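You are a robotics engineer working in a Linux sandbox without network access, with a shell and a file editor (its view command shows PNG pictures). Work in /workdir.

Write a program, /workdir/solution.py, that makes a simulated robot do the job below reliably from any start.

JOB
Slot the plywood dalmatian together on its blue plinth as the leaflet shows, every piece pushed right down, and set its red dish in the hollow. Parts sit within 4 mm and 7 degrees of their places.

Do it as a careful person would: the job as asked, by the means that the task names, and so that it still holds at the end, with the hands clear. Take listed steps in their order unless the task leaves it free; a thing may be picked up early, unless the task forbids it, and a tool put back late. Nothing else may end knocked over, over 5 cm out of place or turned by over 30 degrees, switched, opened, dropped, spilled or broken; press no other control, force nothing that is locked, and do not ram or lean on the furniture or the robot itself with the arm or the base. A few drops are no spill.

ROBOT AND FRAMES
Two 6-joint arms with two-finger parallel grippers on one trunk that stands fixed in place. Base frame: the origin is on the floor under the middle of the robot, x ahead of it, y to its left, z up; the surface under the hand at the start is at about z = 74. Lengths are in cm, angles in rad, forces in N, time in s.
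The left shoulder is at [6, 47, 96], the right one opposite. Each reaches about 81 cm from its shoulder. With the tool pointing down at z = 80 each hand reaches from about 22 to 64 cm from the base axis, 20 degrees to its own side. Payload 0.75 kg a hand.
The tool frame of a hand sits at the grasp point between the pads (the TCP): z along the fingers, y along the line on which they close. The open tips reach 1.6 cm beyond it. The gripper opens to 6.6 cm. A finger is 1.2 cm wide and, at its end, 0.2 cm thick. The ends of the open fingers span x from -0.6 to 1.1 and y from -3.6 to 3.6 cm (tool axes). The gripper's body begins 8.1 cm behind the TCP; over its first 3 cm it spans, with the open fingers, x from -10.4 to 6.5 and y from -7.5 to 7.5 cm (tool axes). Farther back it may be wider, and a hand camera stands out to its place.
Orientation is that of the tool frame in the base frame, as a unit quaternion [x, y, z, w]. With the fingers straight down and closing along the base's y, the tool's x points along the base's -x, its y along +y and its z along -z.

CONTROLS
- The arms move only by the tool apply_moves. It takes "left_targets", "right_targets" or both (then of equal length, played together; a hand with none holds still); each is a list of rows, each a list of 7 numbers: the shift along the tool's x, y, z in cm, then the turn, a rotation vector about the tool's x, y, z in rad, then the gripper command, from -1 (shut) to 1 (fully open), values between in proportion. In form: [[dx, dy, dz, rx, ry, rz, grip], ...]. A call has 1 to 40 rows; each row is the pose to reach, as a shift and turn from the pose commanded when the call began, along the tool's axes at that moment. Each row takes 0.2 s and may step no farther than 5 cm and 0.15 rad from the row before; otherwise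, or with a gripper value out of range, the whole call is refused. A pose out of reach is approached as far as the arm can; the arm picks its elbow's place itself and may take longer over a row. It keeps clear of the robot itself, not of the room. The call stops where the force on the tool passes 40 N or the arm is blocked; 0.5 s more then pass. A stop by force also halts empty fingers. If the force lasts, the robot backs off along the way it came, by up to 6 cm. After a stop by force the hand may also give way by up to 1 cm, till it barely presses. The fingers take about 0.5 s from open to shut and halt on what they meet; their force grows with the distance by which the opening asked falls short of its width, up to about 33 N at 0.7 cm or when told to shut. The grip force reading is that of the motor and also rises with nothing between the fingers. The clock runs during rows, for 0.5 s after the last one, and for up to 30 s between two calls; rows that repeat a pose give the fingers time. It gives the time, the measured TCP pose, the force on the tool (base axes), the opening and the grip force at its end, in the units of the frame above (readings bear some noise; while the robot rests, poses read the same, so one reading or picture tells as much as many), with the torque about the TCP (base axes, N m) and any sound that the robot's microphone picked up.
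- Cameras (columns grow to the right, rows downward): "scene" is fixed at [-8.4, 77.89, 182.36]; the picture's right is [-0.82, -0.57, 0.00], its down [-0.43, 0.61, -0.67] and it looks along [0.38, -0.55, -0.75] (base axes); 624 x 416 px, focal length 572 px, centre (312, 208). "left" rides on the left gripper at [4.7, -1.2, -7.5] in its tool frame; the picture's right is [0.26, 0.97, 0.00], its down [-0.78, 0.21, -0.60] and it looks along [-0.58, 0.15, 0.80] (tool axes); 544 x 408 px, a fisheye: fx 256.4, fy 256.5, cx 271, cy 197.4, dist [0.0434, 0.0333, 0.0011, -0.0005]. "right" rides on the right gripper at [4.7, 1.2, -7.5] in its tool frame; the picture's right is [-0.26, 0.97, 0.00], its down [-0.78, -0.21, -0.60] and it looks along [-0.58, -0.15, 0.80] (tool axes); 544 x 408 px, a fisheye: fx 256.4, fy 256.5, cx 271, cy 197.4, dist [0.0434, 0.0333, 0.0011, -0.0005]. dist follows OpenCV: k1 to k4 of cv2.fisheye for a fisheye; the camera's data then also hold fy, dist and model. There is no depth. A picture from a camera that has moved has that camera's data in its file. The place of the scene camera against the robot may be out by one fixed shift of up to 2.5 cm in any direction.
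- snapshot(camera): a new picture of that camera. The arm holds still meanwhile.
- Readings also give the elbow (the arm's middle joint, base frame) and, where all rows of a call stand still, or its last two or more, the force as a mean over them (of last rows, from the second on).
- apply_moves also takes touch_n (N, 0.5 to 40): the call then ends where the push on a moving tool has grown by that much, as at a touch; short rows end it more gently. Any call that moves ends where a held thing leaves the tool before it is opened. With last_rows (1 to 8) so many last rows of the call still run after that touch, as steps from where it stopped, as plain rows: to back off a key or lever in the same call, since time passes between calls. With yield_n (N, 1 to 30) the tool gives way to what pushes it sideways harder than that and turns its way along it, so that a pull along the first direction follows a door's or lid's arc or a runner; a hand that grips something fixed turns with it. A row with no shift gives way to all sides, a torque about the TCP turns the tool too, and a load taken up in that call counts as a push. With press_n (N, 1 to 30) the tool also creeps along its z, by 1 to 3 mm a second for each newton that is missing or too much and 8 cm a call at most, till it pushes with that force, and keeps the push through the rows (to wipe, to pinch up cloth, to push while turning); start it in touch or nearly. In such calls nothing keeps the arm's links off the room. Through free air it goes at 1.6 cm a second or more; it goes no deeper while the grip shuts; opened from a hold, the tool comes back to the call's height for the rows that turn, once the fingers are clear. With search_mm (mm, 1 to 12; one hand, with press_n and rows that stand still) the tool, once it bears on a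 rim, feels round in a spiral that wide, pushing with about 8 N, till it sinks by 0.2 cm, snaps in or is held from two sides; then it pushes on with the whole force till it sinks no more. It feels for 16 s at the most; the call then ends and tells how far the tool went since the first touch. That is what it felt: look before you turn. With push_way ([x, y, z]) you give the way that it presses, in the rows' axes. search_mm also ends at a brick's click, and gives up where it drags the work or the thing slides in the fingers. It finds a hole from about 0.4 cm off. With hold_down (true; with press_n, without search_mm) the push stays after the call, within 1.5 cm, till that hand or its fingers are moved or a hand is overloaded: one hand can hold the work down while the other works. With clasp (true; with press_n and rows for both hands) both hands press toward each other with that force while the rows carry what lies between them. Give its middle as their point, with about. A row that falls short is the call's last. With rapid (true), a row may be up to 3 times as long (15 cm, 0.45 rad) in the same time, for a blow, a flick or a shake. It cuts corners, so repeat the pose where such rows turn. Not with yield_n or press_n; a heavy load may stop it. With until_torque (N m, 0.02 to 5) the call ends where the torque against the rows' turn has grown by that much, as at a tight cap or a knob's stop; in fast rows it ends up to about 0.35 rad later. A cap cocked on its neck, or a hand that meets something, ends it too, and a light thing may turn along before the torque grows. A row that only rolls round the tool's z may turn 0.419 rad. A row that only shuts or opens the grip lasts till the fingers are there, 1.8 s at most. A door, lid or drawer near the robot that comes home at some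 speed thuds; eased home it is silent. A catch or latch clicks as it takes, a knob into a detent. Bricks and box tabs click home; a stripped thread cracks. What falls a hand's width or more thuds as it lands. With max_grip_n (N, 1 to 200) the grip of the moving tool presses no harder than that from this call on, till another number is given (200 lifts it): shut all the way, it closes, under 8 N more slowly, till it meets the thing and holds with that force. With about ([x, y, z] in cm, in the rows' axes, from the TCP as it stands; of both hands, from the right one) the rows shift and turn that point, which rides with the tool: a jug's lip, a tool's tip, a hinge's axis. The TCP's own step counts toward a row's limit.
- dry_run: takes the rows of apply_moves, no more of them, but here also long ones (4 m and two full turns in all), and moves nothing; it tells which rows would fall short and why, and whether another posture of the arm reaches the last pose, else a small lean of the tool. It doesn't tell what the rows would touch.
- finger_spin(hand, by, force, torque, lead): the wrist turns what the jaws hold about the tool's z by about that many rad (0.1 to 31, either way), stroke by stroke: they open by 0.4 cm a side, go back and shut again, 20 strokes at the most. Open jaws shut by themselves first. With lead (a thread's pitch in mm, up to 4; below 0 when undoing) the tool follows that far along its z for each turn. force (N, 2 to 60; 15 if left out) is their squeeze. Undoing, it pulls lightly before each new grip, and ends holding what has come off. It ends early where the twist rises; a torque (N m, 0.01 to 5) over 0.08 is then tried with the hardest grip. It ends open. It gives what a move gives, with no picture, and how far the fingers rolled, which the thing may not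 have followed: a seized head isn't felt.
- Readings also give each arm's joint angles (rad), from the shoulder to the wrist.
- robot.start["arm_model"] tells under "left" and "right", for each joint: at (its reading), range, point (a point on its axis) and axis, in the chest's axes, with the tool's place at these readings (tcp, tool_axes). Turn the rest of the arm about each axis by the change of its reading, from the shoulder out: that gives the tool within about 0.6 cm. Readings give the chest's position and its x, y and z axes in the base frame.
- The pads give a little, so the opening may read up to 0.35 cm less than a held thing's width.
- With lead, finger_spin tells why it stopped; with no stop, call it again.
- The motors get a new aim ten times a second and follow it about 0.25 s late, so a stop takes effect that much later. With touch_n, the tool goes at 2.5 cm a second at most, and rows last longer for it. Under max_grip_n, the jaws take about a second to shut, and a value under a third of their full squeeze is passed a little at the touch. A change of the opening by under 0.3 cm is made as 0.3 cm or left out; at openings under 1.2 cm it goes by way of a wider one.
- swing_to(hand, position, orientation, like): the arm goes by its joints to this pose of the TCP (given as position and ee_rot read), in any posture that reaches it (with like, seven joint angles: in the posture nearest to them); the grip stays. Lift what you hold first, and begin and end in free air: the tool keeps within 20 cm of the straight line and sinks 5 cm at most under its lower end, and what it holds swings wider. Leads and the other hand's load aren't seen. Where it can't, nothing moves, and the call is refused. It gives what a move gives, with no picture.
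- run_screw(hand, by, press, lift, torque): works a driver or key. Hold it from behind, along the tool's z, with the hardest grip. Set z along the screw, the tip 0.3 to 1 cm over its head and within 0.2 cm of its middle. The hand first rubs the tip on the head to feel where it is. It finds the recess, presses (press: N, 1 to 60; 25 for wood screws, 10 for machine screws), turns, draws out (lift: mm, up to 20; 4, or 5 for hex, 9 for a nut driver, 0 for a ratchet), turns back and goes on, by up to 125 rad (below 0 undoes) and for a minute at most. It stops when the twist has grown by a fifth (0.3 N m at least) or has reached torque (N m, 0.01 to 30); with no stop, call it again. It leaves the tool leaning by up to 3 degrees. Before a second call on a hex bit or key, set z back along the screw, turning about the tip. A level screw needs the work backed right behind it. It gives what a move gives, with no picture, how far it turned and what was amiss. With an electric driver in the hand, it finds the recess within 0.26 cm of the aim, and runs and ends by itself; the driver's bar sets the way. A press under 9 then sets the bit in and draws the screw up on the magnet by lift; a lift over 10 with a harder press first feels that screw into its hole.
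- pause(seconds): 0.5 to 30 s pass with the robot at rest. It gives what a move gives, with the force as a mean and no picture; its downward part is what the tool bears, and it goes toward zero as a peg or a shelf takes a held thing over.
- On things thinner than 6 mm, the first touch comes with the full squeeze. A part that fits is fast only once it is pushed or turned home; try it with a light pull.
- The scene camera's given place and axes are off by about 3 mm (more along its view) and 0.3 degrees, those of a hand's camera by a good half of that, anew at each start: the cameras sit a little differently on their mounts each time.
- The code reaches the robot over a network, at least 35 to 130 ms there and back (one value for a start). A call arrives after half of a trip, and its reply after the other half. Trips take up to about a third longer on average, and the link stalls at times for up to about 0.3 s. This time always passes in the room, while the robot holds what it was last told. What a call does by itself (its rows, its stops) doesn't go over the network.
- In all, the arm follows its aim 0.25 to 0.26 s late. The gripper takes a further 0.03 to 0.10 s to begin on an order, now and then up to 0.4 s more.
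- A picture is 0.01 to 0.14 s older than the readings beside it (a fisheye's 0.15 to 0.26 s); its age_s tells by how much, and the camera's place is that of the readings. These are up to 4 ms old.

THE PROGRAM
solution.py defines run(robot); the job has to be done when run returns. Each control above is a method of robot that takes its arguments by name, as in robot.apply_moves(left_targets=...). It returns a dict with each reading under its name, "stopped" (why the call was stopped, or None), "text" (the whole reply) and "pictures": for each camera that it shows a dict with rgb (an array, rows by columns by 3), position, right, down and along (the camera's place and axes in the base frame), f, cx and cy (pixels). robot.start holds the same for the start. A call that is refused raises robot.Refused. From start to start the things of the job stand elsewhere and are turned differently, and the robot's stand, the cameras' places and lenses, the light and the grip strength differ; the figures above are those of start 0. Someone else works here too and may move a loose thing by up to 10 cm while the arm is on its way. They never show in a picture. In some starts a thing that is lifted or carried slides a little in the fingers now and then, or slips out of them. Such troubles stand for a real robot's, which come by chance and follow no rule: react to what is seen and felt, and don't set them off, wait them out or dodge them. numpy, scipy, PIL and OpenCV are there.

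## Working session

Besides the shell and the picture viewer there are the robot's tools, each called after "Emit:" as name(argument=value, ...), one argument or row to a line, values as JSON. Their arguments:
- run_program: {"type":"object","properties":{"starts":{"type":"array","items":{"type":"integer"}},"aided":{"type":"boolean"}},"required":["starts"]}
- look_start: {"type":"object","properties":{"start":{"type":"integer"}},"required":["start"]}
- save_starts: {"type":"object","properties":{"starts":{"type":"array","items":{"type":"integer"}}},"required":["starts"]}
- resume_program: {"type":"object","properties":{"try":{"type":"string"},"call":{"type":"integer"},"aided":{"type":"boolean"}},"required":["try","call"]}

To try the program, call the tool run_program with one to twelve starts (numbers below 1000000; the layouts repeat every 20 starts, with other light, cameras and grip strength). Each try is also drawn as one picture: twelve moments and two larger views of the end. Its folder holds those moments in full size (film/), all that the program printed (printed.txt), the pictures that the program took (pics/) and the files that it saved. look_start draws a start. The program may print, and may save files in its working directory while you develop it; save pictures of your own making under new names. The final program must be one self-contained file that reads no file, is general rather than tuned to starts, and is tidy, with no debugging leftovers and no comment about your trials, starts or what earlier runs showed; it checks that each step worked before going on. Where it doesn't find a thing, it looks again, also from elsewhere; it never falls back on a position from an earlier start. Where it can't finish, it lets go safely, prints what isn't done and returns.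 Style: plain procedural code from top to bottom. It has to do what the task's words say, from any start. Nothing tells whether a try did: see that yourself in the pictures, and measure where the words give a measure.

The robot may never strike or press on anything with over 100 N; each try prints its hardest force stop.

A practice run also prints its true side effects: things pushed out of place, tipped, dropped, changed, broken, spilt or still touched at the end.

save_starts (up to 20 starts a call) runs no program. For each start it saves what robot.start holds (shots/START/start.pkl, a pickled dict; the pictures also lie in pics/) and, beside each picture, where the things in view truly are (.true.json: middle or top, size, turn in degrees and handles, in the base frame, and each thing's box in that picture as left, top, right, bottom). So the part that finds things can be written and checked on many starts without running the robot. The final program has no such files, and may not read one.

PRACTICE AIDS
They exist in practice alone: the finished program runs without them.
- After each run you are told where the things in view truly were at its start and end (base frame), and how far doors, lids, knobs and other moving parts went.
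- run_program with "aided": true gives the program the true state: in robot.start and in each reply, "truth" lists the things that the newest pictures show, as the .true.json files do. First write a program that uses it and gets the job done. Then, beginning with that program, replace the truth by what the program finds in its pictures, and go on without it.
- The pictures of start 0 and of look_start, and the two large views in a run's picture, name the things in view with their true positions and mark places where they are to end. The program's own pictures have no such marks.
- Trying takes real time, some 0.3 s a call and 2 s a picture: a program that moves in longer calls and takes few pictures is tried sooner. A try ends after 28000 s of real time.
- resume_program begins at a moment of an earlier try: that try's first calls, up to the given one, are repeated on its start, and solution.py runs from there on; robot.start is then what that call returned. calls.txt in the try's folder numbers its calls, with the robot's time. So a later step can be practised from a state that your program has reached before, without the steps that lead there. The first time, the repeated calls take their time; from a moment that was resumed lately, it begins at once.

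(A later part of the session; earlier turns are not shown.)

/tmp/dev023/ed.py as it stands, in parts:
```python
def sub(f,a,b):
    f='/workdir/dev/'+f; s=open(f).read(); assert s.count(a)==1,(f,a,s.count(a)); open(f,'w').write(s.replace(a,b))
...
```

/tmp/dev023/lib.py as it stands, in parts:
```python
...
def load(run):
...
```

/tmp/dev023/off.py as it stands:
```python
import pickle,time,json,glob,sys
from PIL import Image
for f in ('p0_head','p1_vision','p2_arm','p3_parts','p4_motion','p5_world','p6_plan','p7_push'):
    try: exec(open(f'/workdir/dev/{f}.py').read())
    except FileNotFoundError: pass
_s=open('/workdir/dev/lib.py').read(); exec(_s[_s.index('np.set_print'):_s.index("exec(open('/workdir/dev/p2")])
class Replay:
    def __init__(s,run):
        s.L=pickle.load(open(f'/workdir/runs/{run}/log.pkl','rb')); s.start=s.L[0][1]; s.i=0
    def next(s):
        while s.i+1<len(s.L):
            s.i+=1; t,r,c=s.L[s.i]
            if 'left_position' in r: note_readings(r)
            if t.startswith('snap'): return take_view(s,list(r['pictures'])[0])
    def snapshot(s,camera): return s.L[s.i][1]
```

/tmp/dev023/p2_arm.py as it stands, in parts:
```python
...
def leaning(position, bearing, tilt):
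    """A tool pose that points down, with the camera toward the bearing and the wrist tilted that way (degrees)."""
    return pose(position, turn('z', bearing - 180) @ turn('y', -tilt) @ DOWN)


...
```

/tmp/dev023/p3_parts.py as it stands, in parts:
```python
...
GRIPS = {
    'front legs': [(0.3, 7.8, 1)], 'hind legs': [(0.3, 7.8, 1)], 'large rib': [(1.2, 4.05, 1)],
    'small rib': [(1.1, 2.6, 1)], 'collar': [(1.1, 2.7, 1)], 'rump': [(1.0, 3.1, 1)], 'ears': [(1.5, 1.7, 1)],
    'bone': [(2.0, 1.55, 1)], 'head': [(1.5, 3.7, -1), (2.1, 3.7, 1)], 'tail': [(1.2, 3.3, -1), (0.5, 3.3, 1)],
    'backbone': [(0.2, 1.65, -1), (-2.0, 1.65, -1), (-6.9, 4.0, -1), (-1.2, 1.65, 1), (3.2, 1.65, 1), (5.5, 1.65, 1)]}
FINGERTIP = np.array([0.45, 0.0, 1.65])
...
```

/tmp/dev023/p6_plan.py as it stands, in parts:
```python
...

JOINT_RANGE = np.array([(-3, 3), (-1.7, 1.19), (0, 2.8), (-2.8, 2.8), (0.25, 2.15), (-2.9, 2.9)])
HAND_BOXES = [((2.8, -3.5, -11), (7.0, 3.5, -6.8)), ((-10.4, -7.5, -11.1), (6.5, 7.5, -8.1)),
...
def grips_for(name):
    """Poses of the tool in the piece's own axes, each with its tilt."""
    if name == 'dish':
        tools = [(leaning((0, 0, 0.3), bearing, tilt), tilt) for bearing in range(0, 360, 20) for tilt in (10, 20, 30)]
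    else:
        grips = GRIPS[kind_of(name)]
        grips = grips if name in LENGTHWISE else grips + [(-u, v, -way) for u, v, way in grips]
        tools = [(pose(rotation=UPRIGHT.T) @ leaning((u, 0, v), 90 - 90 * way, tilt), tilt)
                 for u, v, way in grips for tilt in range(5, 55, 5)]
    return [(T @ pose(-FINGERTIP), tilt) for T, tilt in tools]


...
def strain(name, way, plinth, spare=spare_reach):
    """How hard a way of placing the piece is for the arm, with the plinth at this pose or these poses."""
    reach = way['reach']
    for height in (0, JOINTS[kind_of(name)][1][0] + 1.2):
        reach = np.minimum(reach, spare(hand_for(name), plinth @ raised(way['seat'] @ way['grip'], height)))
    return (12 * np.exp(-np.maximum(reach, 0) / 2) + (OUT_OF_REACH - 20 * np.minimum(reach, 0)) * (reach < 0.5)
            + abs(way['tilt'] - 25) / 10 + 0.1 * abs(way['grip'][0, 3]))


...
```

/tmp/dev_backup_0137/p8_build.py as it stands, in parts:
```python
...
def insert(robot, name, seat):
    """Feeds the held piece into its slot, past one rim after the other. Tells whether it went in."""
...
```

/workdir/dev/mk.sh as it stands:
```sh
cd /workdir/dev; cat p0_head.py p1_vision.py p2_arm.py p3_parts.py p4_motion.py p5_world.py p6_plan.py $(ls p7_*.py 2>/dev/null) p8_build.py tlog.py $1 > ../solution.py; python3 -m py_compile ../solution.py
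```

```bash
cd /workdir && sed -n 300,600p dev/p8_build.py
```

```text
    return raised(board_pose(board) @ goal @ inv(PIECES[name]['pose']), height)


def held_points(name):
    return apply(PIECES[name]['pose'], joint_points(name))


def rims_of(name, board):
    return JOINTS[kind_of(name)][1] if board == 'plinth' else [1.2]


def past_rims(name, board):
    """The height under which a piece has surely passed all rims."""
    return 0.35 if (name, board) in (('dish', 'plinth'), ('bone', 'plinth')) else 0.7


def can_set(name, board, seat):
    """Whether the hand still holds the piece, and so that it has the reach and the room to set it there."""
    hand, others = hand_for(name), cloud_now()
    tools = [tool_for(name, board, seat, height) for height in (0, rims_of(name, board)[0] + 0.35)]
    turned = np.linalg.norm(gap(PIECES[name]['grip'], inv(PIECES[name]['pose']))[3:])
    return (holding(name) and turned < np.radians(25) and arm_room(hand, tools[0], others) > -0.5
            and spare_reach(hand, np.array(tools)).min() > -0.3)


def aim(robot, name, board, seat):
    """Looks at the held piece and at what it slots into. Gives its seat as that now stands, or None."""
    hand, receivers = hand_for(name), STEPS[name][2] if board == 'plinth' else ()
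    if not holding(name):
        return None
    view = take_view(robot, hand)
    see_held(view, name)
    result = see_board(view, board, receivers)
    if result is None:
        DEBUG('  dog None', view)
        return None
    if not can_set(name, board, seat):
        DEBUG('  CANNOT SET', view)
        return None
    if any(PIECES[other]['amiss'] and (result['found'][other] < 0.5 or misfit(other) > 1.6) for other in receivers):
        DEBUG('  RECEIVER AMISS', view)
        return None
    shifts = [apply(result['poses'][other] @ inv(PIECES[other]['seat']), point) - point
              for other, point in zip(receivers, apply(seat, joint_points(name)))]
    DEBUG('  dog', view, result, np.array(shifts).ravel()[:, None].T, off_goal(name, board, seat).ravel()[:, None].T, [round(float(result['found'][o]),2) for o in receivers])
    return pose(np.mean(shifts, 0) * (1, 1, 0)) @ seat if shifts else seat


def lower(robot, name, board, goal, top, bottom):
    """Lowers the held piece step by step. Gives the height at which it caught on something, or None."""
    hand, reached = hand_for(name), top
    for height in np.linspace(top, bottom, int(np.ceil((top - bottom) / 0.85)) + 1)[1:]:
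        for attempt in range(3):
            before = reached
            target = min(height, reached - 0.9) if attempt else height
            glide(robot, hand, tool_for(name, board, goal, target), held_points(name), free=False)
            if attempt or name == 'backbone':
                see_held(take_view(robot, hand), name)
            reached = off_goal(name, board, goal)[:, 2].max()
            DEBUG('down', target, off_goal(name, board, goal).ravel()[:, None].T, FORCE(hand))
            if reached < height + 0.25 or ARMS[hand]['force'][2] > CATCH_FORCE or (attempt and reached > before - 0.2):
                break
        if reached > height + 0.25 or not holding(name):
            return reached
    return None


def feel_round(robot, hand):
    """Presses the held thing lightly on the rim that it stands on, and feels round until it sinks."""
    arm = ARMS[hand]
    reply = robot.apply_moves(**{hand + '_targets': [[0, 0, 0, 0, 0, 0, -1]] * 2}, press_n=6, search_mm=4,
                              push_way=(-arm['read'][2, :3]).tolist())
    note_readings(reply)
    forget_command(arm)


def press_home(robot, name, board, goal):
    glide(robot, hand_for(name), tool_for(name, board, goal, -0.5), held_points(name), free=False)
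    DEBUG('press', off_goal(name, board, goal).ravel()[:, None].T, FORCE(hand_for(name)))


def ease_off(robot, name, board, goal):
    """Takes the load off the piece, so that neither it nor the hand springs aside when the fingers open."""
    hand, points = hand_for(name), held_points(name)
    eased = tool_for(name, board, goal, off_goal(name, board, goal)[:, 2].max() + 0.12)
    glide(robot, hand, eased, points, free=False)
    settle(robot, hand, eased, points, 0.1, 4, free=False)
    DEBUG('relaxed', off_goal(name, board, goal).ravel()[:, None].T, FORCE(hand))


def feed(robot, name, board, seat):
    """Feeds the held piece past one rim after the other and presses it home. Tells whether it may be let go."""
    hand, rims, low = hand_for(name), rims_of(name, board), past_rims(name, board)
    travel(robot, hand, within_reach(hand, tool_for(name, board, seat, rims[0] + 2.2)))
    goal = aim(robot, name, board, seat)
    height, misses = rims[0] + 0.35, 0
    if goal is None or np.abs(off_goal(name, board, goal)[:, :2]).max() > 3:
        return False
    glide(robot, hand, tool_for(name, board, goal, height), held_points(name))
    while misses < len(AIMS):
        goal = aim(robot, name, board, seat)
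        if goal is None:
            return False
        if name == 'bone' and board == 'plinth' and height < rims[0]:
            # The bone slides the last bit by itself: a push on it would tip the head.
            settle(robot, hand, tool_for(name, board, goal, BONE_DROP), held_points(name), 0.06, 6, free=False)
            DEBUG('drop', off_goal(name, board, goal).ravel()[:, None].T, len(LOG))
            return True
        goal = pose(np.r_[AIMS[misses], 0]) @ goal
        settle(robot, hand, tool_for(name, board, goal, height), held_points(name), 0.09, 5, hop=0.7)
        DEBUG('settled', height, off_goal(name, board, goal).ravel()[:, None].T, len(LOG))
        below = max([rim + 0.3 for rim in rims if rim + 0.7 < height] + [0])
        caught = lower(robot, name, board, goal, height, below)
        if caught is None and below > 0:
            height = below
            continue
        if name == 'dish' and caught is not None and caught > low and holding(name):
            feel_round(robot, hand)
            DEBUG('FELT', caught, off_goal(name, board, goal).mean(0))
            caught = off_goal(name, board, goal)[:, 2].mean()
        if caught is None or caught < low:
            press_home(robot, name, board, goal)
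            goal = aim(robot, name, board, seat)
            if goal is None or np.abs(off_goal(name, board, goal)[:, :2]).max() > 0.55:
                DEBUG('BESIDE')
                return False
            caught = off_goal(name, board, goal)[:, 2].max()
            if caught < low:
                ease_off(robot, name, board, goal)
                return True
            DEBUG('NOT HOME', caught)
        DEBUG('MISS', caught)
        misses, height = misses + 1, max(caught, rims[-1]) + 0.35
        glide(robot, hand, tool_for(name, board, goal, height), held_points(name), hop=0.7, free=False)
    return False


def let_go(robot, name, board, seat):
    """Opens the fingers and draws them up off the piece."""
    hand, grip = hand_for(name), inv(PIECES[name]['pose'])
    set_grip(robot, hand, clearing(name))
    PIECES[name].update(on=board, pose=seat, amiss=False)
    go(robot, hand, raised(tool_now(hand), lift_clear(name, grip) + 1), 0.7, free=False)


def set_on(robot, name, board, seat):
    """Slots the held piece into the plinth or its rack and lets go. Tells whether it went in."""
    hand = hand_for(name)
    for _ in range(3):
        if not can_set(name, board, seat):
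            break
        take_turn(robot, hand)
        if feed(robot, name, board, seat):
            let_go(robot, name, board, seat)
            return True
        if not (holding(name) and regain(robot, hand, board, 7)):
            break
    return False


def put_back(robot, name):
    """Returns the held piece to its rack. If it won't go into its slot, it is set down on it."""
    hand = hand_for(name)
    rack, place = hand + ' rack', racked(hand + ' rack', name)
    DEBUG('PUT BACK', name)
    if set_on(robot, name, rack, place):
        return
    if holding(name):
        T = leaned_in(hand, board_pose(rack) @ place @ PIECES[name]['grip'])
        travel(robot, hand, within_reach(hand, raised(T, 5)))
        go(robot, hand, T, 0.5, free=False, touch_n=7)
        let_go(robot, name, rack, place)
    DEBUG('LOST', name, len(LOG), tool_now(hand)[:3, 3])
    PIECES[name]['on'] = None


# ---------------------------------------------------------------- the job

def fetch(robot, name):
    """Readies the plinth for a piece and lifts the piece from its rack. Tells whether the arm can get it there."""
    piece, way = PIECES[name], arrange(robot, name)
    DEBUG('=====', name, way and (way['tilt'], round(float(way['reach']), 1), way['grip'][:3, 3]), LAST['clock'], len(LOG))
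    if way is None:
        return False
    piece.update(grip=way['grip'], seat=way['seat'])
    if not inspect(robot, name):
        piece['on'] = None
    elif spare_reach(hand_for(name), pose_of(name) @ way['grip']) > -2 and pick(robot, name) > 0.7:
        put_back(robot, name)
    return True


def straighten(robot, name):
    """Pushes a piece on the plinth squarely down, or lifts it if it stands on a rim. Tells whether that can be done."""
    hand, piece = hand_for(name), PIECES[name]
    T, others = pose_of(name) @ piece['grip'], [other for other in pieces_on('plinth') if other != name]
    later = cloud_of([(other, pose_of(other)) for other in others if list(STEPS).index(other) > list(STEPS).index(name)])
    lift = name in ('dish', 'bone') or off_goal(name, 'plinth', piece['seat'])[:, 2].max() > past_rims(name, 'plinth')
    DEBUG('STRAIGHTEN', name, off_seat(name, piece['pose']), lift)
    if (spare_reach(hand, T) < 0 or arm_room(hand, T, later, finger_boxes(clearing(name))) < -0.3
            or (lift and any(name in STEPS[other][2] for other in others))):
        return False
    set_grip(robot, hand, clearing(name))
    if lift:
        pick(robot, name)
    elif grasp(robot, name):
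        press_home(robot, name, 'plinth', piece['seat'])
        ease_off(robot, name, 'plinth', piece['seat'])
        let_go(robot, name, 'plinth', piece['seat'])
    return True


def recover(robot, name):
    """Looks for a lost piece in its seat and in its rack. Tells whether it was found."""
    piece, rack = PIECES[name], hand_for(name) + ' rack'
    for board, place in (('plinth', piece['seat']), (rack, racked(rack, name))):
        piece.update(on=board, pose=place)
        if inspect(robot, name):
            piece['done'] &= board == 'plinth'
            return True
    piece['on'] = None
    return False


def advance(robot, name):
    """Does the next thing that a piece needs. Tells whether there was anything left to try."""
    piece = PIECES[name]
    if piece['on'] is None:
        return recover(robot, name)
    if piece['on'] in RACKS:
        return fetch(robot, name)
    if piece['on'] in HANDS:
        if not set_on(robot, name, 'plinth', piece['seat']):
            put_back(robot, name)
    elif not inspect(robot, name):
        piece['on'] = None
    elif misfit(name) < piece['allowed']:
        piece.update(pose=piece['seat'], done=True, amiss=False)
    else:
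        piece.update(allowed=min(piece['allowed'] + 0.1, 0.85), amiss=True)
        return straighten(robot, name)
    return True


def undone():
    return [name for name in STEPS if PIECES[name]['amiss'] or not PIECES[name]['done']]


def assemble(robot):
    """Works through the leaflet, going back to any piece that has been disturbed since it was set."""
    passed_over = set()
    while set(undone()) - passed_over:
        name = (pieces_on('left') + pieces_on('right') + [name for name in undone() if name not in passed_over])[0]
        piece = PIECES[name]
        STEP(name)  # DEBUG
        piece['tries'] += 1
        if (piece['tries'] > 20 and piece['on'] not in HANDS) or not advance(robot, name):
            DEBUG('FAILED', name, piece['on'], piece['done'])
            if not (piece['done'] or is_set(name)):
                return
            piece.update(on='plinth', pose=piece['seat'], done=True, amiss=True)
            passed_over.add(name)


def review(robot):
    """Looks the dog over from both sides."""
    DEBUG('##### review', len(LOG) - 1)
    for hand in HANDS:
        for view in look_round(robot, hand, VIEWPOINTS[1:3]):
            result = see_board(view, 'plinth')
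            DEBUG('review', view, result, result and {n: (round(float(result['found'][n]), 2), round(float(misfit(n)), 1)) for n in result['found']})


def build(robot):
    start_arms(robot.start)
    start_world()
    try:
        if survey(robot):
            assemble(robot)
            if all(piece['done'] for piece in PIECES.values()):
                review(robot)
                assemble(robot)
        else:
            print('Not found:', ', '.join(board for board in BOARDS if board not in WORLD['known']))
    except robot.Refused as refusal:
        print('The robot refused a move:', refusal)
    for name in pieces_on('left') + pieces_on('right'):
        put_back(robot, name)
    for hand in HANDS:
        park(robot, hand)
    print('Not done: ' + ', '.join(undone()) if undone() else 'The dog is built and its dish is set.')
    DEBUG('DONE', undone(), LAST['clock'])
```

```bash
cd /workdir && ls; ls tries 2>/dev/null | tail -50; cat dev/sum.sh; grep -l "LOST" */*/debug.txt 2>/dev/null | head -30
```

```text
__pycache__
debug.txt
dev
pics
runs
shots
solution.py
start0
for d in /workdir/runs/$1_*; do echo "--- $d"; grep -E "${2:-=====|MISS|None|NOTE|Error|PUSH|FIND|FOUND|LOST|PUT|FAILED|STRAI|DONE}" $d/debug.txt | sed 's/np.float64//g' | cut -c1-${W:-190} | head -${N:-70}; done
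runs/016_start11/debug.txt
runs/020_start0/debug.txt
```

```bash
cd /workdir && ls runs | tr '\n' ' '; echo; grep -n "LOST\|PUT BACK" runs/*/debug.txt | head -40; for d in 016_start11 020_start0; do echo "--- $d"; grep -n -B25 -A25 "LOST" runs/$d/debug.txt | cut -c1-220 | head -90; done; ls runs/020_start0
```

```text
002_start1 003_start0 004_start3 005_start3 006_start23 006_start3 006_start43 006_start63 007_start3 008_start3 009_start11 009_start12 009_start22 009_start7 010_start3 011_start3 012_start3 013_start3 014_start25 014_start3 015_start23 015_start25 016_start11 016_start15 016_start5 017_start5 018_start11 018_start15 018_start5 019_start11 019_start15 019_start5 020_start0 020_start1 020_start12 020_start17 020_start19 020_start2 020_start3 020_start4 020_start6 021_start0 021_start10 021_start12 021_start13 021_start14 021_start16 021_start18 021_start4 021_start6 021_start7 021_start8 021_start9 022_start10 022_start3 022_start4 022_start9 023_start0 023_start1 023_start10 023_start12 023_start2 023_start3 023_start4 023_start5 023_start6 023_start7 023_start8 023_start9 
runs/016_start11/debug.txt:289:LOST front legs 394 [50.41 43.03 84.98]
runs/016_start15/debug.txt:671:PUT BACK dish
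runs/016_start15/debug.txt:878:PUT BACK dish
runs/016_start15/debug.txt:909:PUT BACK dish
runs/016_start15/debug.txt:940:PUT BACK dish
runs/016_start15/debug.txt:971:PUT BACK dish
runs/016_start15/debug.txt:1002:PUT BACK dish
runs/016_start15/debug.txt:1089:PUT BACK dish
runs/020_start0/debug.txt:178:LOST dish 269 [ 37.7  -32.26  84.59]
runs/020_start0/debug.txt:189:LOST dish 283 [ 35.71 -18.42  84.51]
runs/020_start12/debug.txt:171:PUT BACK hind legs
runs/020_start12/debug.txt:199:PUT BACK hind legs
runs/020_start12/debug.txt:233:PUT BACK hind legs
runs/021_start12/debug.txt:162:PUT BACK dish
runs/021_start12/debug.txt:217:PUT BACK dish
runs/021_start9/debug.txt:49:PUT BACK dish
runs/021_start9/debug.txt:314:PUT BACK dish
runs/022_start10/debug.txt:130:PUT BACK dish
runs/022_start3/debug.txt:124:PUT BACK dish
runs/022_start4/debug.txt:154:PUT BACK dish
runs/022_start9/debug.txt:123:PUT BACK dish
runs/023_start0/debug.txt:405:PUT BACK bone
--- 016_start11
264-NOTE 375 None ['right hand out of reach, approached as far as the arm can: row 2 (row 2: joint 2 at its end (1 is at the shoulder); short by 0.4 cm and 0.017 rad)', 'stops so far: 1, the hardest at 40 N']
265-relaxed [[ 0.11  0.21 -0.05]] [11.0, 11.2, 17.8]
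266-NOTE 376 stopped in row 1 (right hand): the force on the tool passed its limit at 40 N (the readings are from after the stop); the commanded pose is now the measured one ['stops so far: 2, the hardest at 40 N', 'stop
267-NOTE 377 None ['stops so far: 2, the hardest at 40 N']
268-placed #378 None None None
269-FIND plinth [ 37.36   3.46 178.47]
270-NOTE 379 None ['stops so far: 2, the hardest at 40 N']
271-FOUND #380 [ 37.51   3.47 178.55]
272-NOTE 381 None ['stops so far: 2, the hardest at 40 N']
273-placed #382 [225/234 s1 d[0.04 0.11 0.1  0.71 0.93 1.79]] 0.98 [-0.   -0.04 -0.06 -0.38  0.64 -0.05]
274-##### front legs 382
275-===== front legs (25, 12.4, array([0.59, 9.69, 0.  ])) 743.20 383
276-NOTE 383 None ['stops so far: 2, the hardest at 40 N']
277-NOTE 384 None ['stops so far: 2, the hardest at 40 N']
278-NOTE 385 None ['stops so far: 2, the hardest at 40 N']
279-rack #386 [822/899 s46 d[0.06 0.05 0.04 0.25 0.37 0.36]] 0.98
280-NOTE 387 None ['stops so far: 2, the hardest at 40 N']
281-NOTE 388 None ['stops so far: 2, the hardest at 40 N']
282-NOTE 389 None ['stops so far: 2, the hardest at 40 N']
283-NOTE 390 None ['stops so far: 2, the hardest at 40 N']
284-NOTE 391 None ['stops so far: 2, the hardest at 40 N']
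285-at grip [-0.59 -0.54 -0.82  1.64 -0.68 -0.34]
286-NOTE 392 None ['stops so far: 2, the hardest at 40 N']
287-NOTE 393 None ['stops so far: 2, the hardest at 40 N']
288-opening 0.00
289:LOST front legs 394 [50.41 43.03 84.98]
290-FAILED front legs None
291-NOTE 394 None ['stops so far: 2, the hardest at 40 N']
--- 020_start0
153-   shove [ 0.09 -0.07 -0.07] [-0.32 -4.27] [-2.8, 6.8, 2.0]
154-   shove [ 0.01 -0.05 -0.16] [-0.25 -4.44] [-3.3, 9.0, 4.4]
155-   shove [-0.   -0.02 -0.14] [-0.25 -4.5 ] [-3.3, 9.7, 3.7]
156-PUSH 229 left ((-9, 6.5, 90), -20, np.float64(9.0)) [3] [ 45.67   4.95 335.47] [-0.49 -8.86 33.62] [ 1.4  -8.43 32.47] [3.07]
157-   shove [0.2 0.3 0.1] [0.85 1.01] [-5.4, -4.0, 1.7]
158-   shove [-0.52  1.16  0.17] [0.96 3.42] [-5.4, -8.4, 2.6]
159-   shove [-0.55  0.72 -0.14] [0.51 4.66] [-4.6, -8.3, 1.4]
160-   shove [-0.16  0.2  -0.2 ] [0.38 5.01] [-3.9, -9.1, 2.7]
161-   shove [ 0.16 -0.16 -0.25] [0.57 4.78] [-5.0, -9.7, 1.3]
162-PUSH 242 right ((0, -6.5, -90), 0, np.float64(4.5)) [3] [ 43.43  -3.33 367.93] [-0.   4.5 -0. ] [0.03 4.64 0.17] [4.91]
163-   shove [-0.26 -0.27  0.51] [-0.4  -0.17] [10.5, -6.9, -3.5]
164-   shove [-0.59 -0.19  0.04] [-1.91  0.29] [11.1, -5.1, -1.6]
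165-   shove [-0.64 -0.23 -0.22] [-3.5  0.7] [11.0, -4.1, -0.6]
166-   shove [-0.6  -0.22 -0.4 ] [-5.    1.06] [10.4, -4.4, 1.1]
167-   shove [-0.49 -0.1  -0.5 ] [-6.3   1.47] [11.2, -3.7, 1.6]
168-   shove [-0.15  0.05 -0.57] [-6.81  1.77] [10.4, -1.8, 2.9]
169-   shove [-0.08  0.08 -0.64] [-7.13  2.05] [10.2, -3.5, 2.7]
170-   shove [-0.22  0.08 -0.7 ] [-7.86  2.48] [11.5, -3.2, 3.0]
171-PUSH 259 left ((15, 4.8, 0), -20, np.float64(4.5)) [23] [ 42.92   1.23 368.09] [-4.38  0.96 15.17] [-4.05  0.88 10.91] [1.99]
172-===== dish (20, 24.7, array([-0.02, -0.14,  2.05])) 535.00 260
173-rack #262 [488/603 s32 d[0.03 0.05 0.05 0.58 0.57 0.2 ]] 0.87 False
174-at grip [ 0.12  0.14 -0.01 -0.12  0.58 -0.37]
175-opening 4.22
176-  held #267 [90/109 s0 d[0.05 0.02 0.11 0.64 1.   0.49]] 3 0.80 [ 0.1  -0.04  0.1   2.77 -0.13  0.09]
177-NOTE 268 stopped in row 4 (right hand): the held thing left the tool; the commanded pose is now the measured one ['stopped in row 4 (right hand): the held thing left the tool; the commanded pose is now the measured o
178:LOST dish 269 [ 37.7  -32.26  84.59]
179-placed #270 [263/428 s5 d[0.09 0.21 0.21 3.56 2.66 0.6 ]] 0.13 [-0.07 -0.28 -0.84 -6.18  1.69  0.  ]
180-placed #272 [289/454 s3 d[0.11 0.19 0.28 2.94 3.4  0.6 ]] 0.17 [-0.01 -0.37 -0.56 -0.86  1.79  0.  ]
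181-placed #274 [330/483 s4 d[0.11 0.17 0.32 3.97 5.99 0.6 ]] 0.20 [-0.22 -0.28 -0.28  2.39 -2.58  0.  ]
182-rack #276 [472/587 s18 d[0.03 0.05 0.05 0.62 0.65 0.2 ]] 0.84 False
183-===== dish (20, 24.8, array([-0.02, -0.14,  2.05])) 576.60 277
184-rack #277 [476/591 s15 d[0.02 0.05 0.05 0.61 0.61 0.2 ]] 0.85 False
185-at grip [ 0.12 -0.1   0.03  0.6   0.26  0.26]
186-opening 4.16
187-  held #281 [78/104 s0 d[0.04 0.02 0.07 0.76 0.69 0.49]] 1 0.74 [ 0.09  0.01  0.06  1.37 -0.01  0.08]
188-NOTE 282 stopped in row 15 (right hand): the held thing left the tool; the commanded pose is now the measured one ['stopped in row 15 (right hand): the held thing left the tool; the commanded pose is now the measured
189:LOST dish 283 [ 35.71 -18.42  84.51]
190-placed #284 [270/426 s1 d[0.12 0.17 0.22 2.36 2.59 0.6 ]] 0.16 [ 0.   -0.42 -0.8  -0.52  4.11  0.  ]
191-placed #286 [280/456 s1 d[0.11 0.19 0.27 3.97 3.47 0.6 ]] 0.14 [-0.01 -0.26 -0.65 -3.1   2.83 -0.  ]
192-placed #288 [320/478 s2 d[0.1  0.2  0.32 3.88 5.08 0.6 ]] 0.19 [-0.16 -0.23 -0.43 -1.42 -1.71 -0.  ]
193-rack #290 [365/591 s11 d[0.07 0.12 0.14 1.91 2.6  0.6 ]] 0.25 False
194-rack #292 [532/719 s4 d[0.07 0.1  0.18 3.04 4.09 0.6 ]] 0.52 False
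195-===== dish (20, 20.6, array([0.02, 0.14, 2.05])) 608.10 293
196-rack #295 [203/375 s15 d[0.07 0.09 0.17 2.77 2.55 0.2 ]] 0.03 False
197-rack #297 [263/466 s7 d[0.12 0.21 0.22 6.23 5.54 0.6 ]] 0.08 False
198-rack #299 [267/458 s3 d[0.1  0.21 0.32 5.29 5.35 0.6 ]] 0.20 False
199-placed #301 [282/439 s1 d[0.11 0.12 0.18 1.85 2.67 0.6 ]] 0.20 [-0.07  0.52 -0.72 -1.48 -8.73  0.  ]
200-placed #303 [297/458 s1 d[0.12 0.16 0.28 3.25 3.58 0.6 ]] 0.18 [ 0.    0.42 -0.53 -2.06 -2.93  0.  ]
201-placed #305 [335/477 s2 d[0.1  0.17 0.3  3.62 4.98 0.6 ]] 0.28 [ 0.24  0.24 -0.33 -0.19  2.7   0.  ]
202-rack #307 [204/373 s3 d[0.08 0.2  0.16 3.18 3.91 0.6 ]] 0.15 False
203-rack #309 [298/428 s3 d[0.06 0.1  0.14 2.06 2.   0.6 ]] 0.51 False
204-===== dish (20, 24.9, array([-0.02, -0.14,  2.05])) 646.10 310
205-rack #312 [338/610 s4 d[0.08 0.19 0.2  2.94 3.44 0.6 ]] 0.17 False
206-rack #314 [560/748 s4 d[0.12 0.14 0.24 2.99 3.08 0.6 ]] 0.42 False
207-rack #316 [656/825 s3 d[0.11 0.15 0.28 4.92 5.03 0.6 ]] 0.24 False
208-placed #318 [284/438 s3 d[0.05 0.19 0.23 2.42 2.74 0.6 ]] 0.21 [-0.33 -0.43 -0.74 -1.19 -9.58  0.  ]
209-placed #320 [289/457 s2 d[0.11 0.15 0.24 2.94 3.41 0.6 ]] 0.15 [ 0.03 -0.41 -0.56  1.94  4.25 -0.  ]
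210-placed #322 [315/477 s1 d[0.12 0.18 0.34 4.36 4.96 0.6 ]] 0.20 [-0.08 -0.25 -0.31  1.69 -0.43 -0.  ]
211-rack #324 [384/618 s10 d[0.09 0.16 0.15 1.68 2.37 0.6 ]] 0.34 False
212-rack #326 [486/718 s1 d[0.1  0.14 0.22 2.81 4.17 0.6 ]] 0.27 False
213-rack #328 [660/819 s1 d[0.06 0.08 0.14 2.47 2.4  0.2 ]] 0.28 False
214-FAILED dish None
calls.txt
debug.txt
film
film.png
fits.pkl
log.pkl
pics
printed.txt
solution.py
state_18.pkl
```

```bash
cd /workdir && grep -n "left the tool" runs/*/debug.txt | cut -c1-120; cat dev/ev.py; python3 - <<'E'
import pickle,numpy as np
for d,ks in (('020_start0',range(262,332)),):
    L=pickle.load(open(f'/workdir/runs/{d}/log.pkl','rb'))
    last=None
    for k in ks:
        if k>=len(L): break
        r=L[k][1]
        for t in r.get('truth',[]) or []:
            if 'dish' in t['name']:
                s=(t['centre'],t.get('tilt'))
                if s!=last: print(k,L[k][0],t); last=s
    for t in L[0][1]['truth']:
        if 'rack' in t['name'] or 'plinth' in t['name']: print(t)
E
```

```text
runs/020_start0/debug.txt:177:NOTE 268 stopped in row 4 (right hand): the held thing left the tool; the commanded pose i
runs/020_start0/debug.txt:188:NOTE 282 stopped in row 15 (right hand): the held thing left the tool; the commanded pose 
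runs/022_start10/debug.txt:151:NOTE 193 stopped in row 32 (right hand): the held thing left the tool; the commanded pose
# usage: ev.py RUN first last hand names...
import pickle,numpy as np,sys
run,a,b,h=sys.argv[1],int(sys.argv[2]),int(sys.argv[3]),sys.argv[4]
L=pickle.load(open(f'/workdir/runs/{run}/log.pkl','rb'))
for i,(t,r,c) in enumerate(L):
    if a<=i<=b:
        if t!='apply_moves': print(i,'snap'); continue
        print(i,r[h+'_position'],r[h+'_force'],r[h+'_gripper_width'],*[f"| {n} {x['centre']} y{x['yaw']:.0f} t{x['tilt']}" for n in sys.argv[5:] for x in r.get('truth',[]) if n in x['name'].split()[-1:] or x['name']==n],'STOP' if r['stopped'] else '')
262 snap  {'name': 'toy dog dish', 'centre': [38.6, -30.9, 76.4], 'size': [4.6, 4.6, 2.4], 'yaw': -92.0, 'tilt': 0, 'foot_top_z': [75.2, 77.6]}
265 apply_moves {'name': 'toy dog dish', 'centre': [38.5, -31.0, 76.4], 'size': [4.6, 4.6, 2.4], 'yaw': -92.0, 'tilt': 0, 'foot_top_z': [75.2, 77.6]}
266 apply_moves {'name': 'toy dog dish', 'centre': [38.3, -31.4, 78.5], 'size': [4.6, 4.6, 2.4], 'yaw': -92.0, 'tilt': 3, 'foot_top_z': [77.1, 79.8]}
268 apply_moves {'name': 'toy dog dish', 'centre': [38.6, -30.9, 76.4], 'size': [4.6, 4.6, 2.4], 'yaw': -91.0, 'tilt': 0, 'foot_top_z': [75.2, 77.6]}
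279 apply_moves {'name': 'toy dog dish', 'centre': [38.6, -30.9, 76.5], 'size': [4.6, 4.6, 2.4], 'yaw': -88.0, 'tilt': 2, 'foot_top_z': [75.2, 77.8]}
280 apply_moves {'name': 'toy dog dish', 'centre': [38.6, -31.1, 79.0], 'size': [4.6, 4.6, 2.4], 'yaw': -89.0, 'tilt': 2, 'foot_top_z': [77.6, 80.3]}
282 apply_moves {'name': 'toy dog dish', 'centre': [36.4, -21.5, 78.6], 'size': [4.6, 4.6, 2.4], 'yaw': -36.0, 'tilt': 31, 'foot_top_z': [76.0, 81.1]}
{'name': 'blue dog plinth', 'centre': [44.3, 3.8, 75.4], 'size': [30.0, 13.0, 2.8], 'yaw': -140.0, 'tilt': 0, 'foot_top_z': [74.0, 76.8]}
```

```bash
cd /workdir && grep -n -B8 -A12 "left the tool" runs/021_start9/debug.txt runs/022*/debug.txt | cut -c1-200 | head -80; cat dev/show.py
```

```text
runs/022_start10/debug.txt-143-relaxed [[ 0.   -0.04  0.21 -0.   -0.04  0.21  0.   -0.05  0.23  0.01 -0.04  0.23]] [-0.3, -2.0, -4.9]
runs/022_start10/debug.txt-144-[('toy dog dish', [37.8, -24.8, 76.4], -85.0, 0)]
runs/022_start10/debug.txt-145-===== dish (30, 22.8, array([-0.08, -0.43,  1.95])) 383.60 187
runs/022_start10/debug.txt-146-rack #187 [422/592] 0.91 False
runs/022_start10/debug.txt-147-at grip [-0.11 -0.02 -0.14 -0.29 -0.18 -0.33]
runs/022_start10/debug.txt-148-opening 4.13
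runs/022_start10/debug.txt-149-  held #192 [97/129] 1 0.74 [-0.04  0.02  0.17  1.55  0.22  0.26]
runs/022_start10/debug.txt-150-##### trial 5 [ 0.04 -0.09]
runs/022_start10/debug.txt:151:NOTE 193 stopped in row 32 (right hand): the held thing left the tool; the commanded pose is now the measured one ['stopped in row 32 (right hand): the held thing left t
runs/022_start10/debug.txt-152-SET False [('blue dog plinth', [36.4, 0.0, 75.4], 13.0, 0), ('toy dog dish', [26.9, -12.7, 75.2], 29.0, 0)]
# usage: show.py RUN ZOOM idx...
import sys,os
if os.path.exists('/tmp/x.png'): os.remove('/tmp/x.png')
exec(open('/workdir/dev/off.py').read())
run=sys.argv[1]; L=pickle.load(open(f'/workdir/runs/{run}/log.pkl','rb')); F=pickle.load(open(f'/workdir/runs/{run}/fits.pkl','rb'))
ims=[]; z=float(sys.argv[2])
for a in sys.argv[3:]:
    i=int(a); g={}
    for f in F:
        if f['i']==i and f['pixel'] is not None:
            g[tuple(f['wanted'])]=f; print(i,f['search'],' '.join(f"{f['bodies'][k][0][:7]} {int(f['hits'][k])}/{int(f['count'][k])}" for k in f['wanted']))
    res={k:np.concatenate([f[k] for f in g.values()]) for k in ('pixel','hit')} if g else {}
    im=overlay({'picture':list(L[i][1]['pictures'].values())[0]},res,z,rot=False,crop=(0,0,544,int(os.environ.get('H',300)))); cv2.putText(im,a,(5,20),0,.7,(255,255,0),2); ims.append(im)
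montage(ims,min(len(ims),2 if len(ims)<=4 else 3))
```

```bash
cd /workdir && cat dev/ed.py && python3 - <<'E'
import sys; sys.path.insert(0,'/workdir/dev')
from ed import *
sub('p6_plan.py','(-1.7, 1.19)','(-1.7, 1.7)')
sub('p3_parts.py',"""'large rib': [(1.2, 4.05, 1)],
    'small rib': [(1.1, 2.6, 1)], 'collar': [(1.1, 2.7, 1)], 'rump': [(1.0, 3.1, 1)], 'ears': [(1.5, 1.7, 1)],
    'bone': [(2.0, 1.55, 1)],""","""'large rib': [(1.45, 4.05, 1)],
    'small rib': [(1.35, 2.6, 1)], 'collar': [(1.1, 2.7, 1)], 'rump': [(1.0, 3.1, 1)], 'ears': [(1.5, 2.1, 1)],
    'bone': [(2.0, 1.75, 1)],""")
sub('p3_parts.py',"[(0.2, 1.65, -1), (-2.0, 1.65, -1), (-6.9, 4.0, -1), (-1.2, 1.65, 1), (3.2, 1.65, 1), (5.5, 1.65, 1)]","[(0.2, 1.9, -1), (-2.0, 1.9, -1), (-6.9, 4.0, -1), (-1.2, 1.9, 1), (3.2, 1.9, 1), (5.5, 1.9, 1)]")
sub('p6_plan.py',"leaning((0, 0, 0.3), bearing, tilt)","leaning((0, 0, 0.35), bearing, tilt)")
sub('p6_plan.py',"+ abs(way['tilt'] - 25) / 10 + 0.1","+ abs(way['tilt'] - 25) / 10 + 0.4 * max(15 - way['tilt'], 0) + 0.1")
E
sed -n 1,40p /tmp/bone.py; grep -n "leaning((0, 0, 0" dev/p6_plan.py
```

```text
def sub(f,a,b):
    f='/workdir/dev/'+f; s=open(f).read(); assert s.count(a)==1,(f,a,s.count(a)); open(f,'w').write(s.replace(a,b))
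def cut(f,a,b,new):
    f='/workdir/dev/'+f; s=open(f).read(); assert s.count(a)==1,(f,a,s.count(a)); i=s.index(a); j=s.index(b,i+1) if b else len(s); open(f,'w').write(s[:i]+new+s[j:])
import pickle,numpy as np,sys,glob,re
for d in sorted(glob.glob('/workdir/runs/019_*')+glob.glob('/workdir/runs/02[013]_*')):
    t=open(d+'/debug.txt').read()
    ms=re.findall(r'drop (\[\[.*\]\]) (\d+)',t)
    if not ms: continue
    L=pickle.load(open(d+'/log.pkl','rb'))
    for s,n in ms:
        n=int(n); out=[]
        for i in (n-1,n):
            r=L[i][1]; tr={x['name'].split()[-1]:x for x in r.get('truth',[])}
            if 'bone' not in tr or 'head' not in tr: out.append('?'); continue
            b,h=tr['bone'],tr['head']; a=np.radians(h['yaw']); dd=np.array(b['centre'])-h['centre']
            u=np.array([np.cos(a),np.sin(a)]); v=np.array([-u[1],u[0]])
            out.append(f"along {abs(dd[:2]@u):.2f} across {dd[:2]@v:.2f} z {b['centre'][2]} yaw {(b['yaw']-h['yaw'])%180-90:.0f} tilt {b['tilt']} htilt {h['tilt']} F {r.get('right_force')}")
        print(d[14:],s,' || '.join(out))
188:        tools = [(leaning((0, 0, 0.35), bearing, tilt), tilt) for bearing in range(0, 360, 20) for tilt in (10, 20, 30)]
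```

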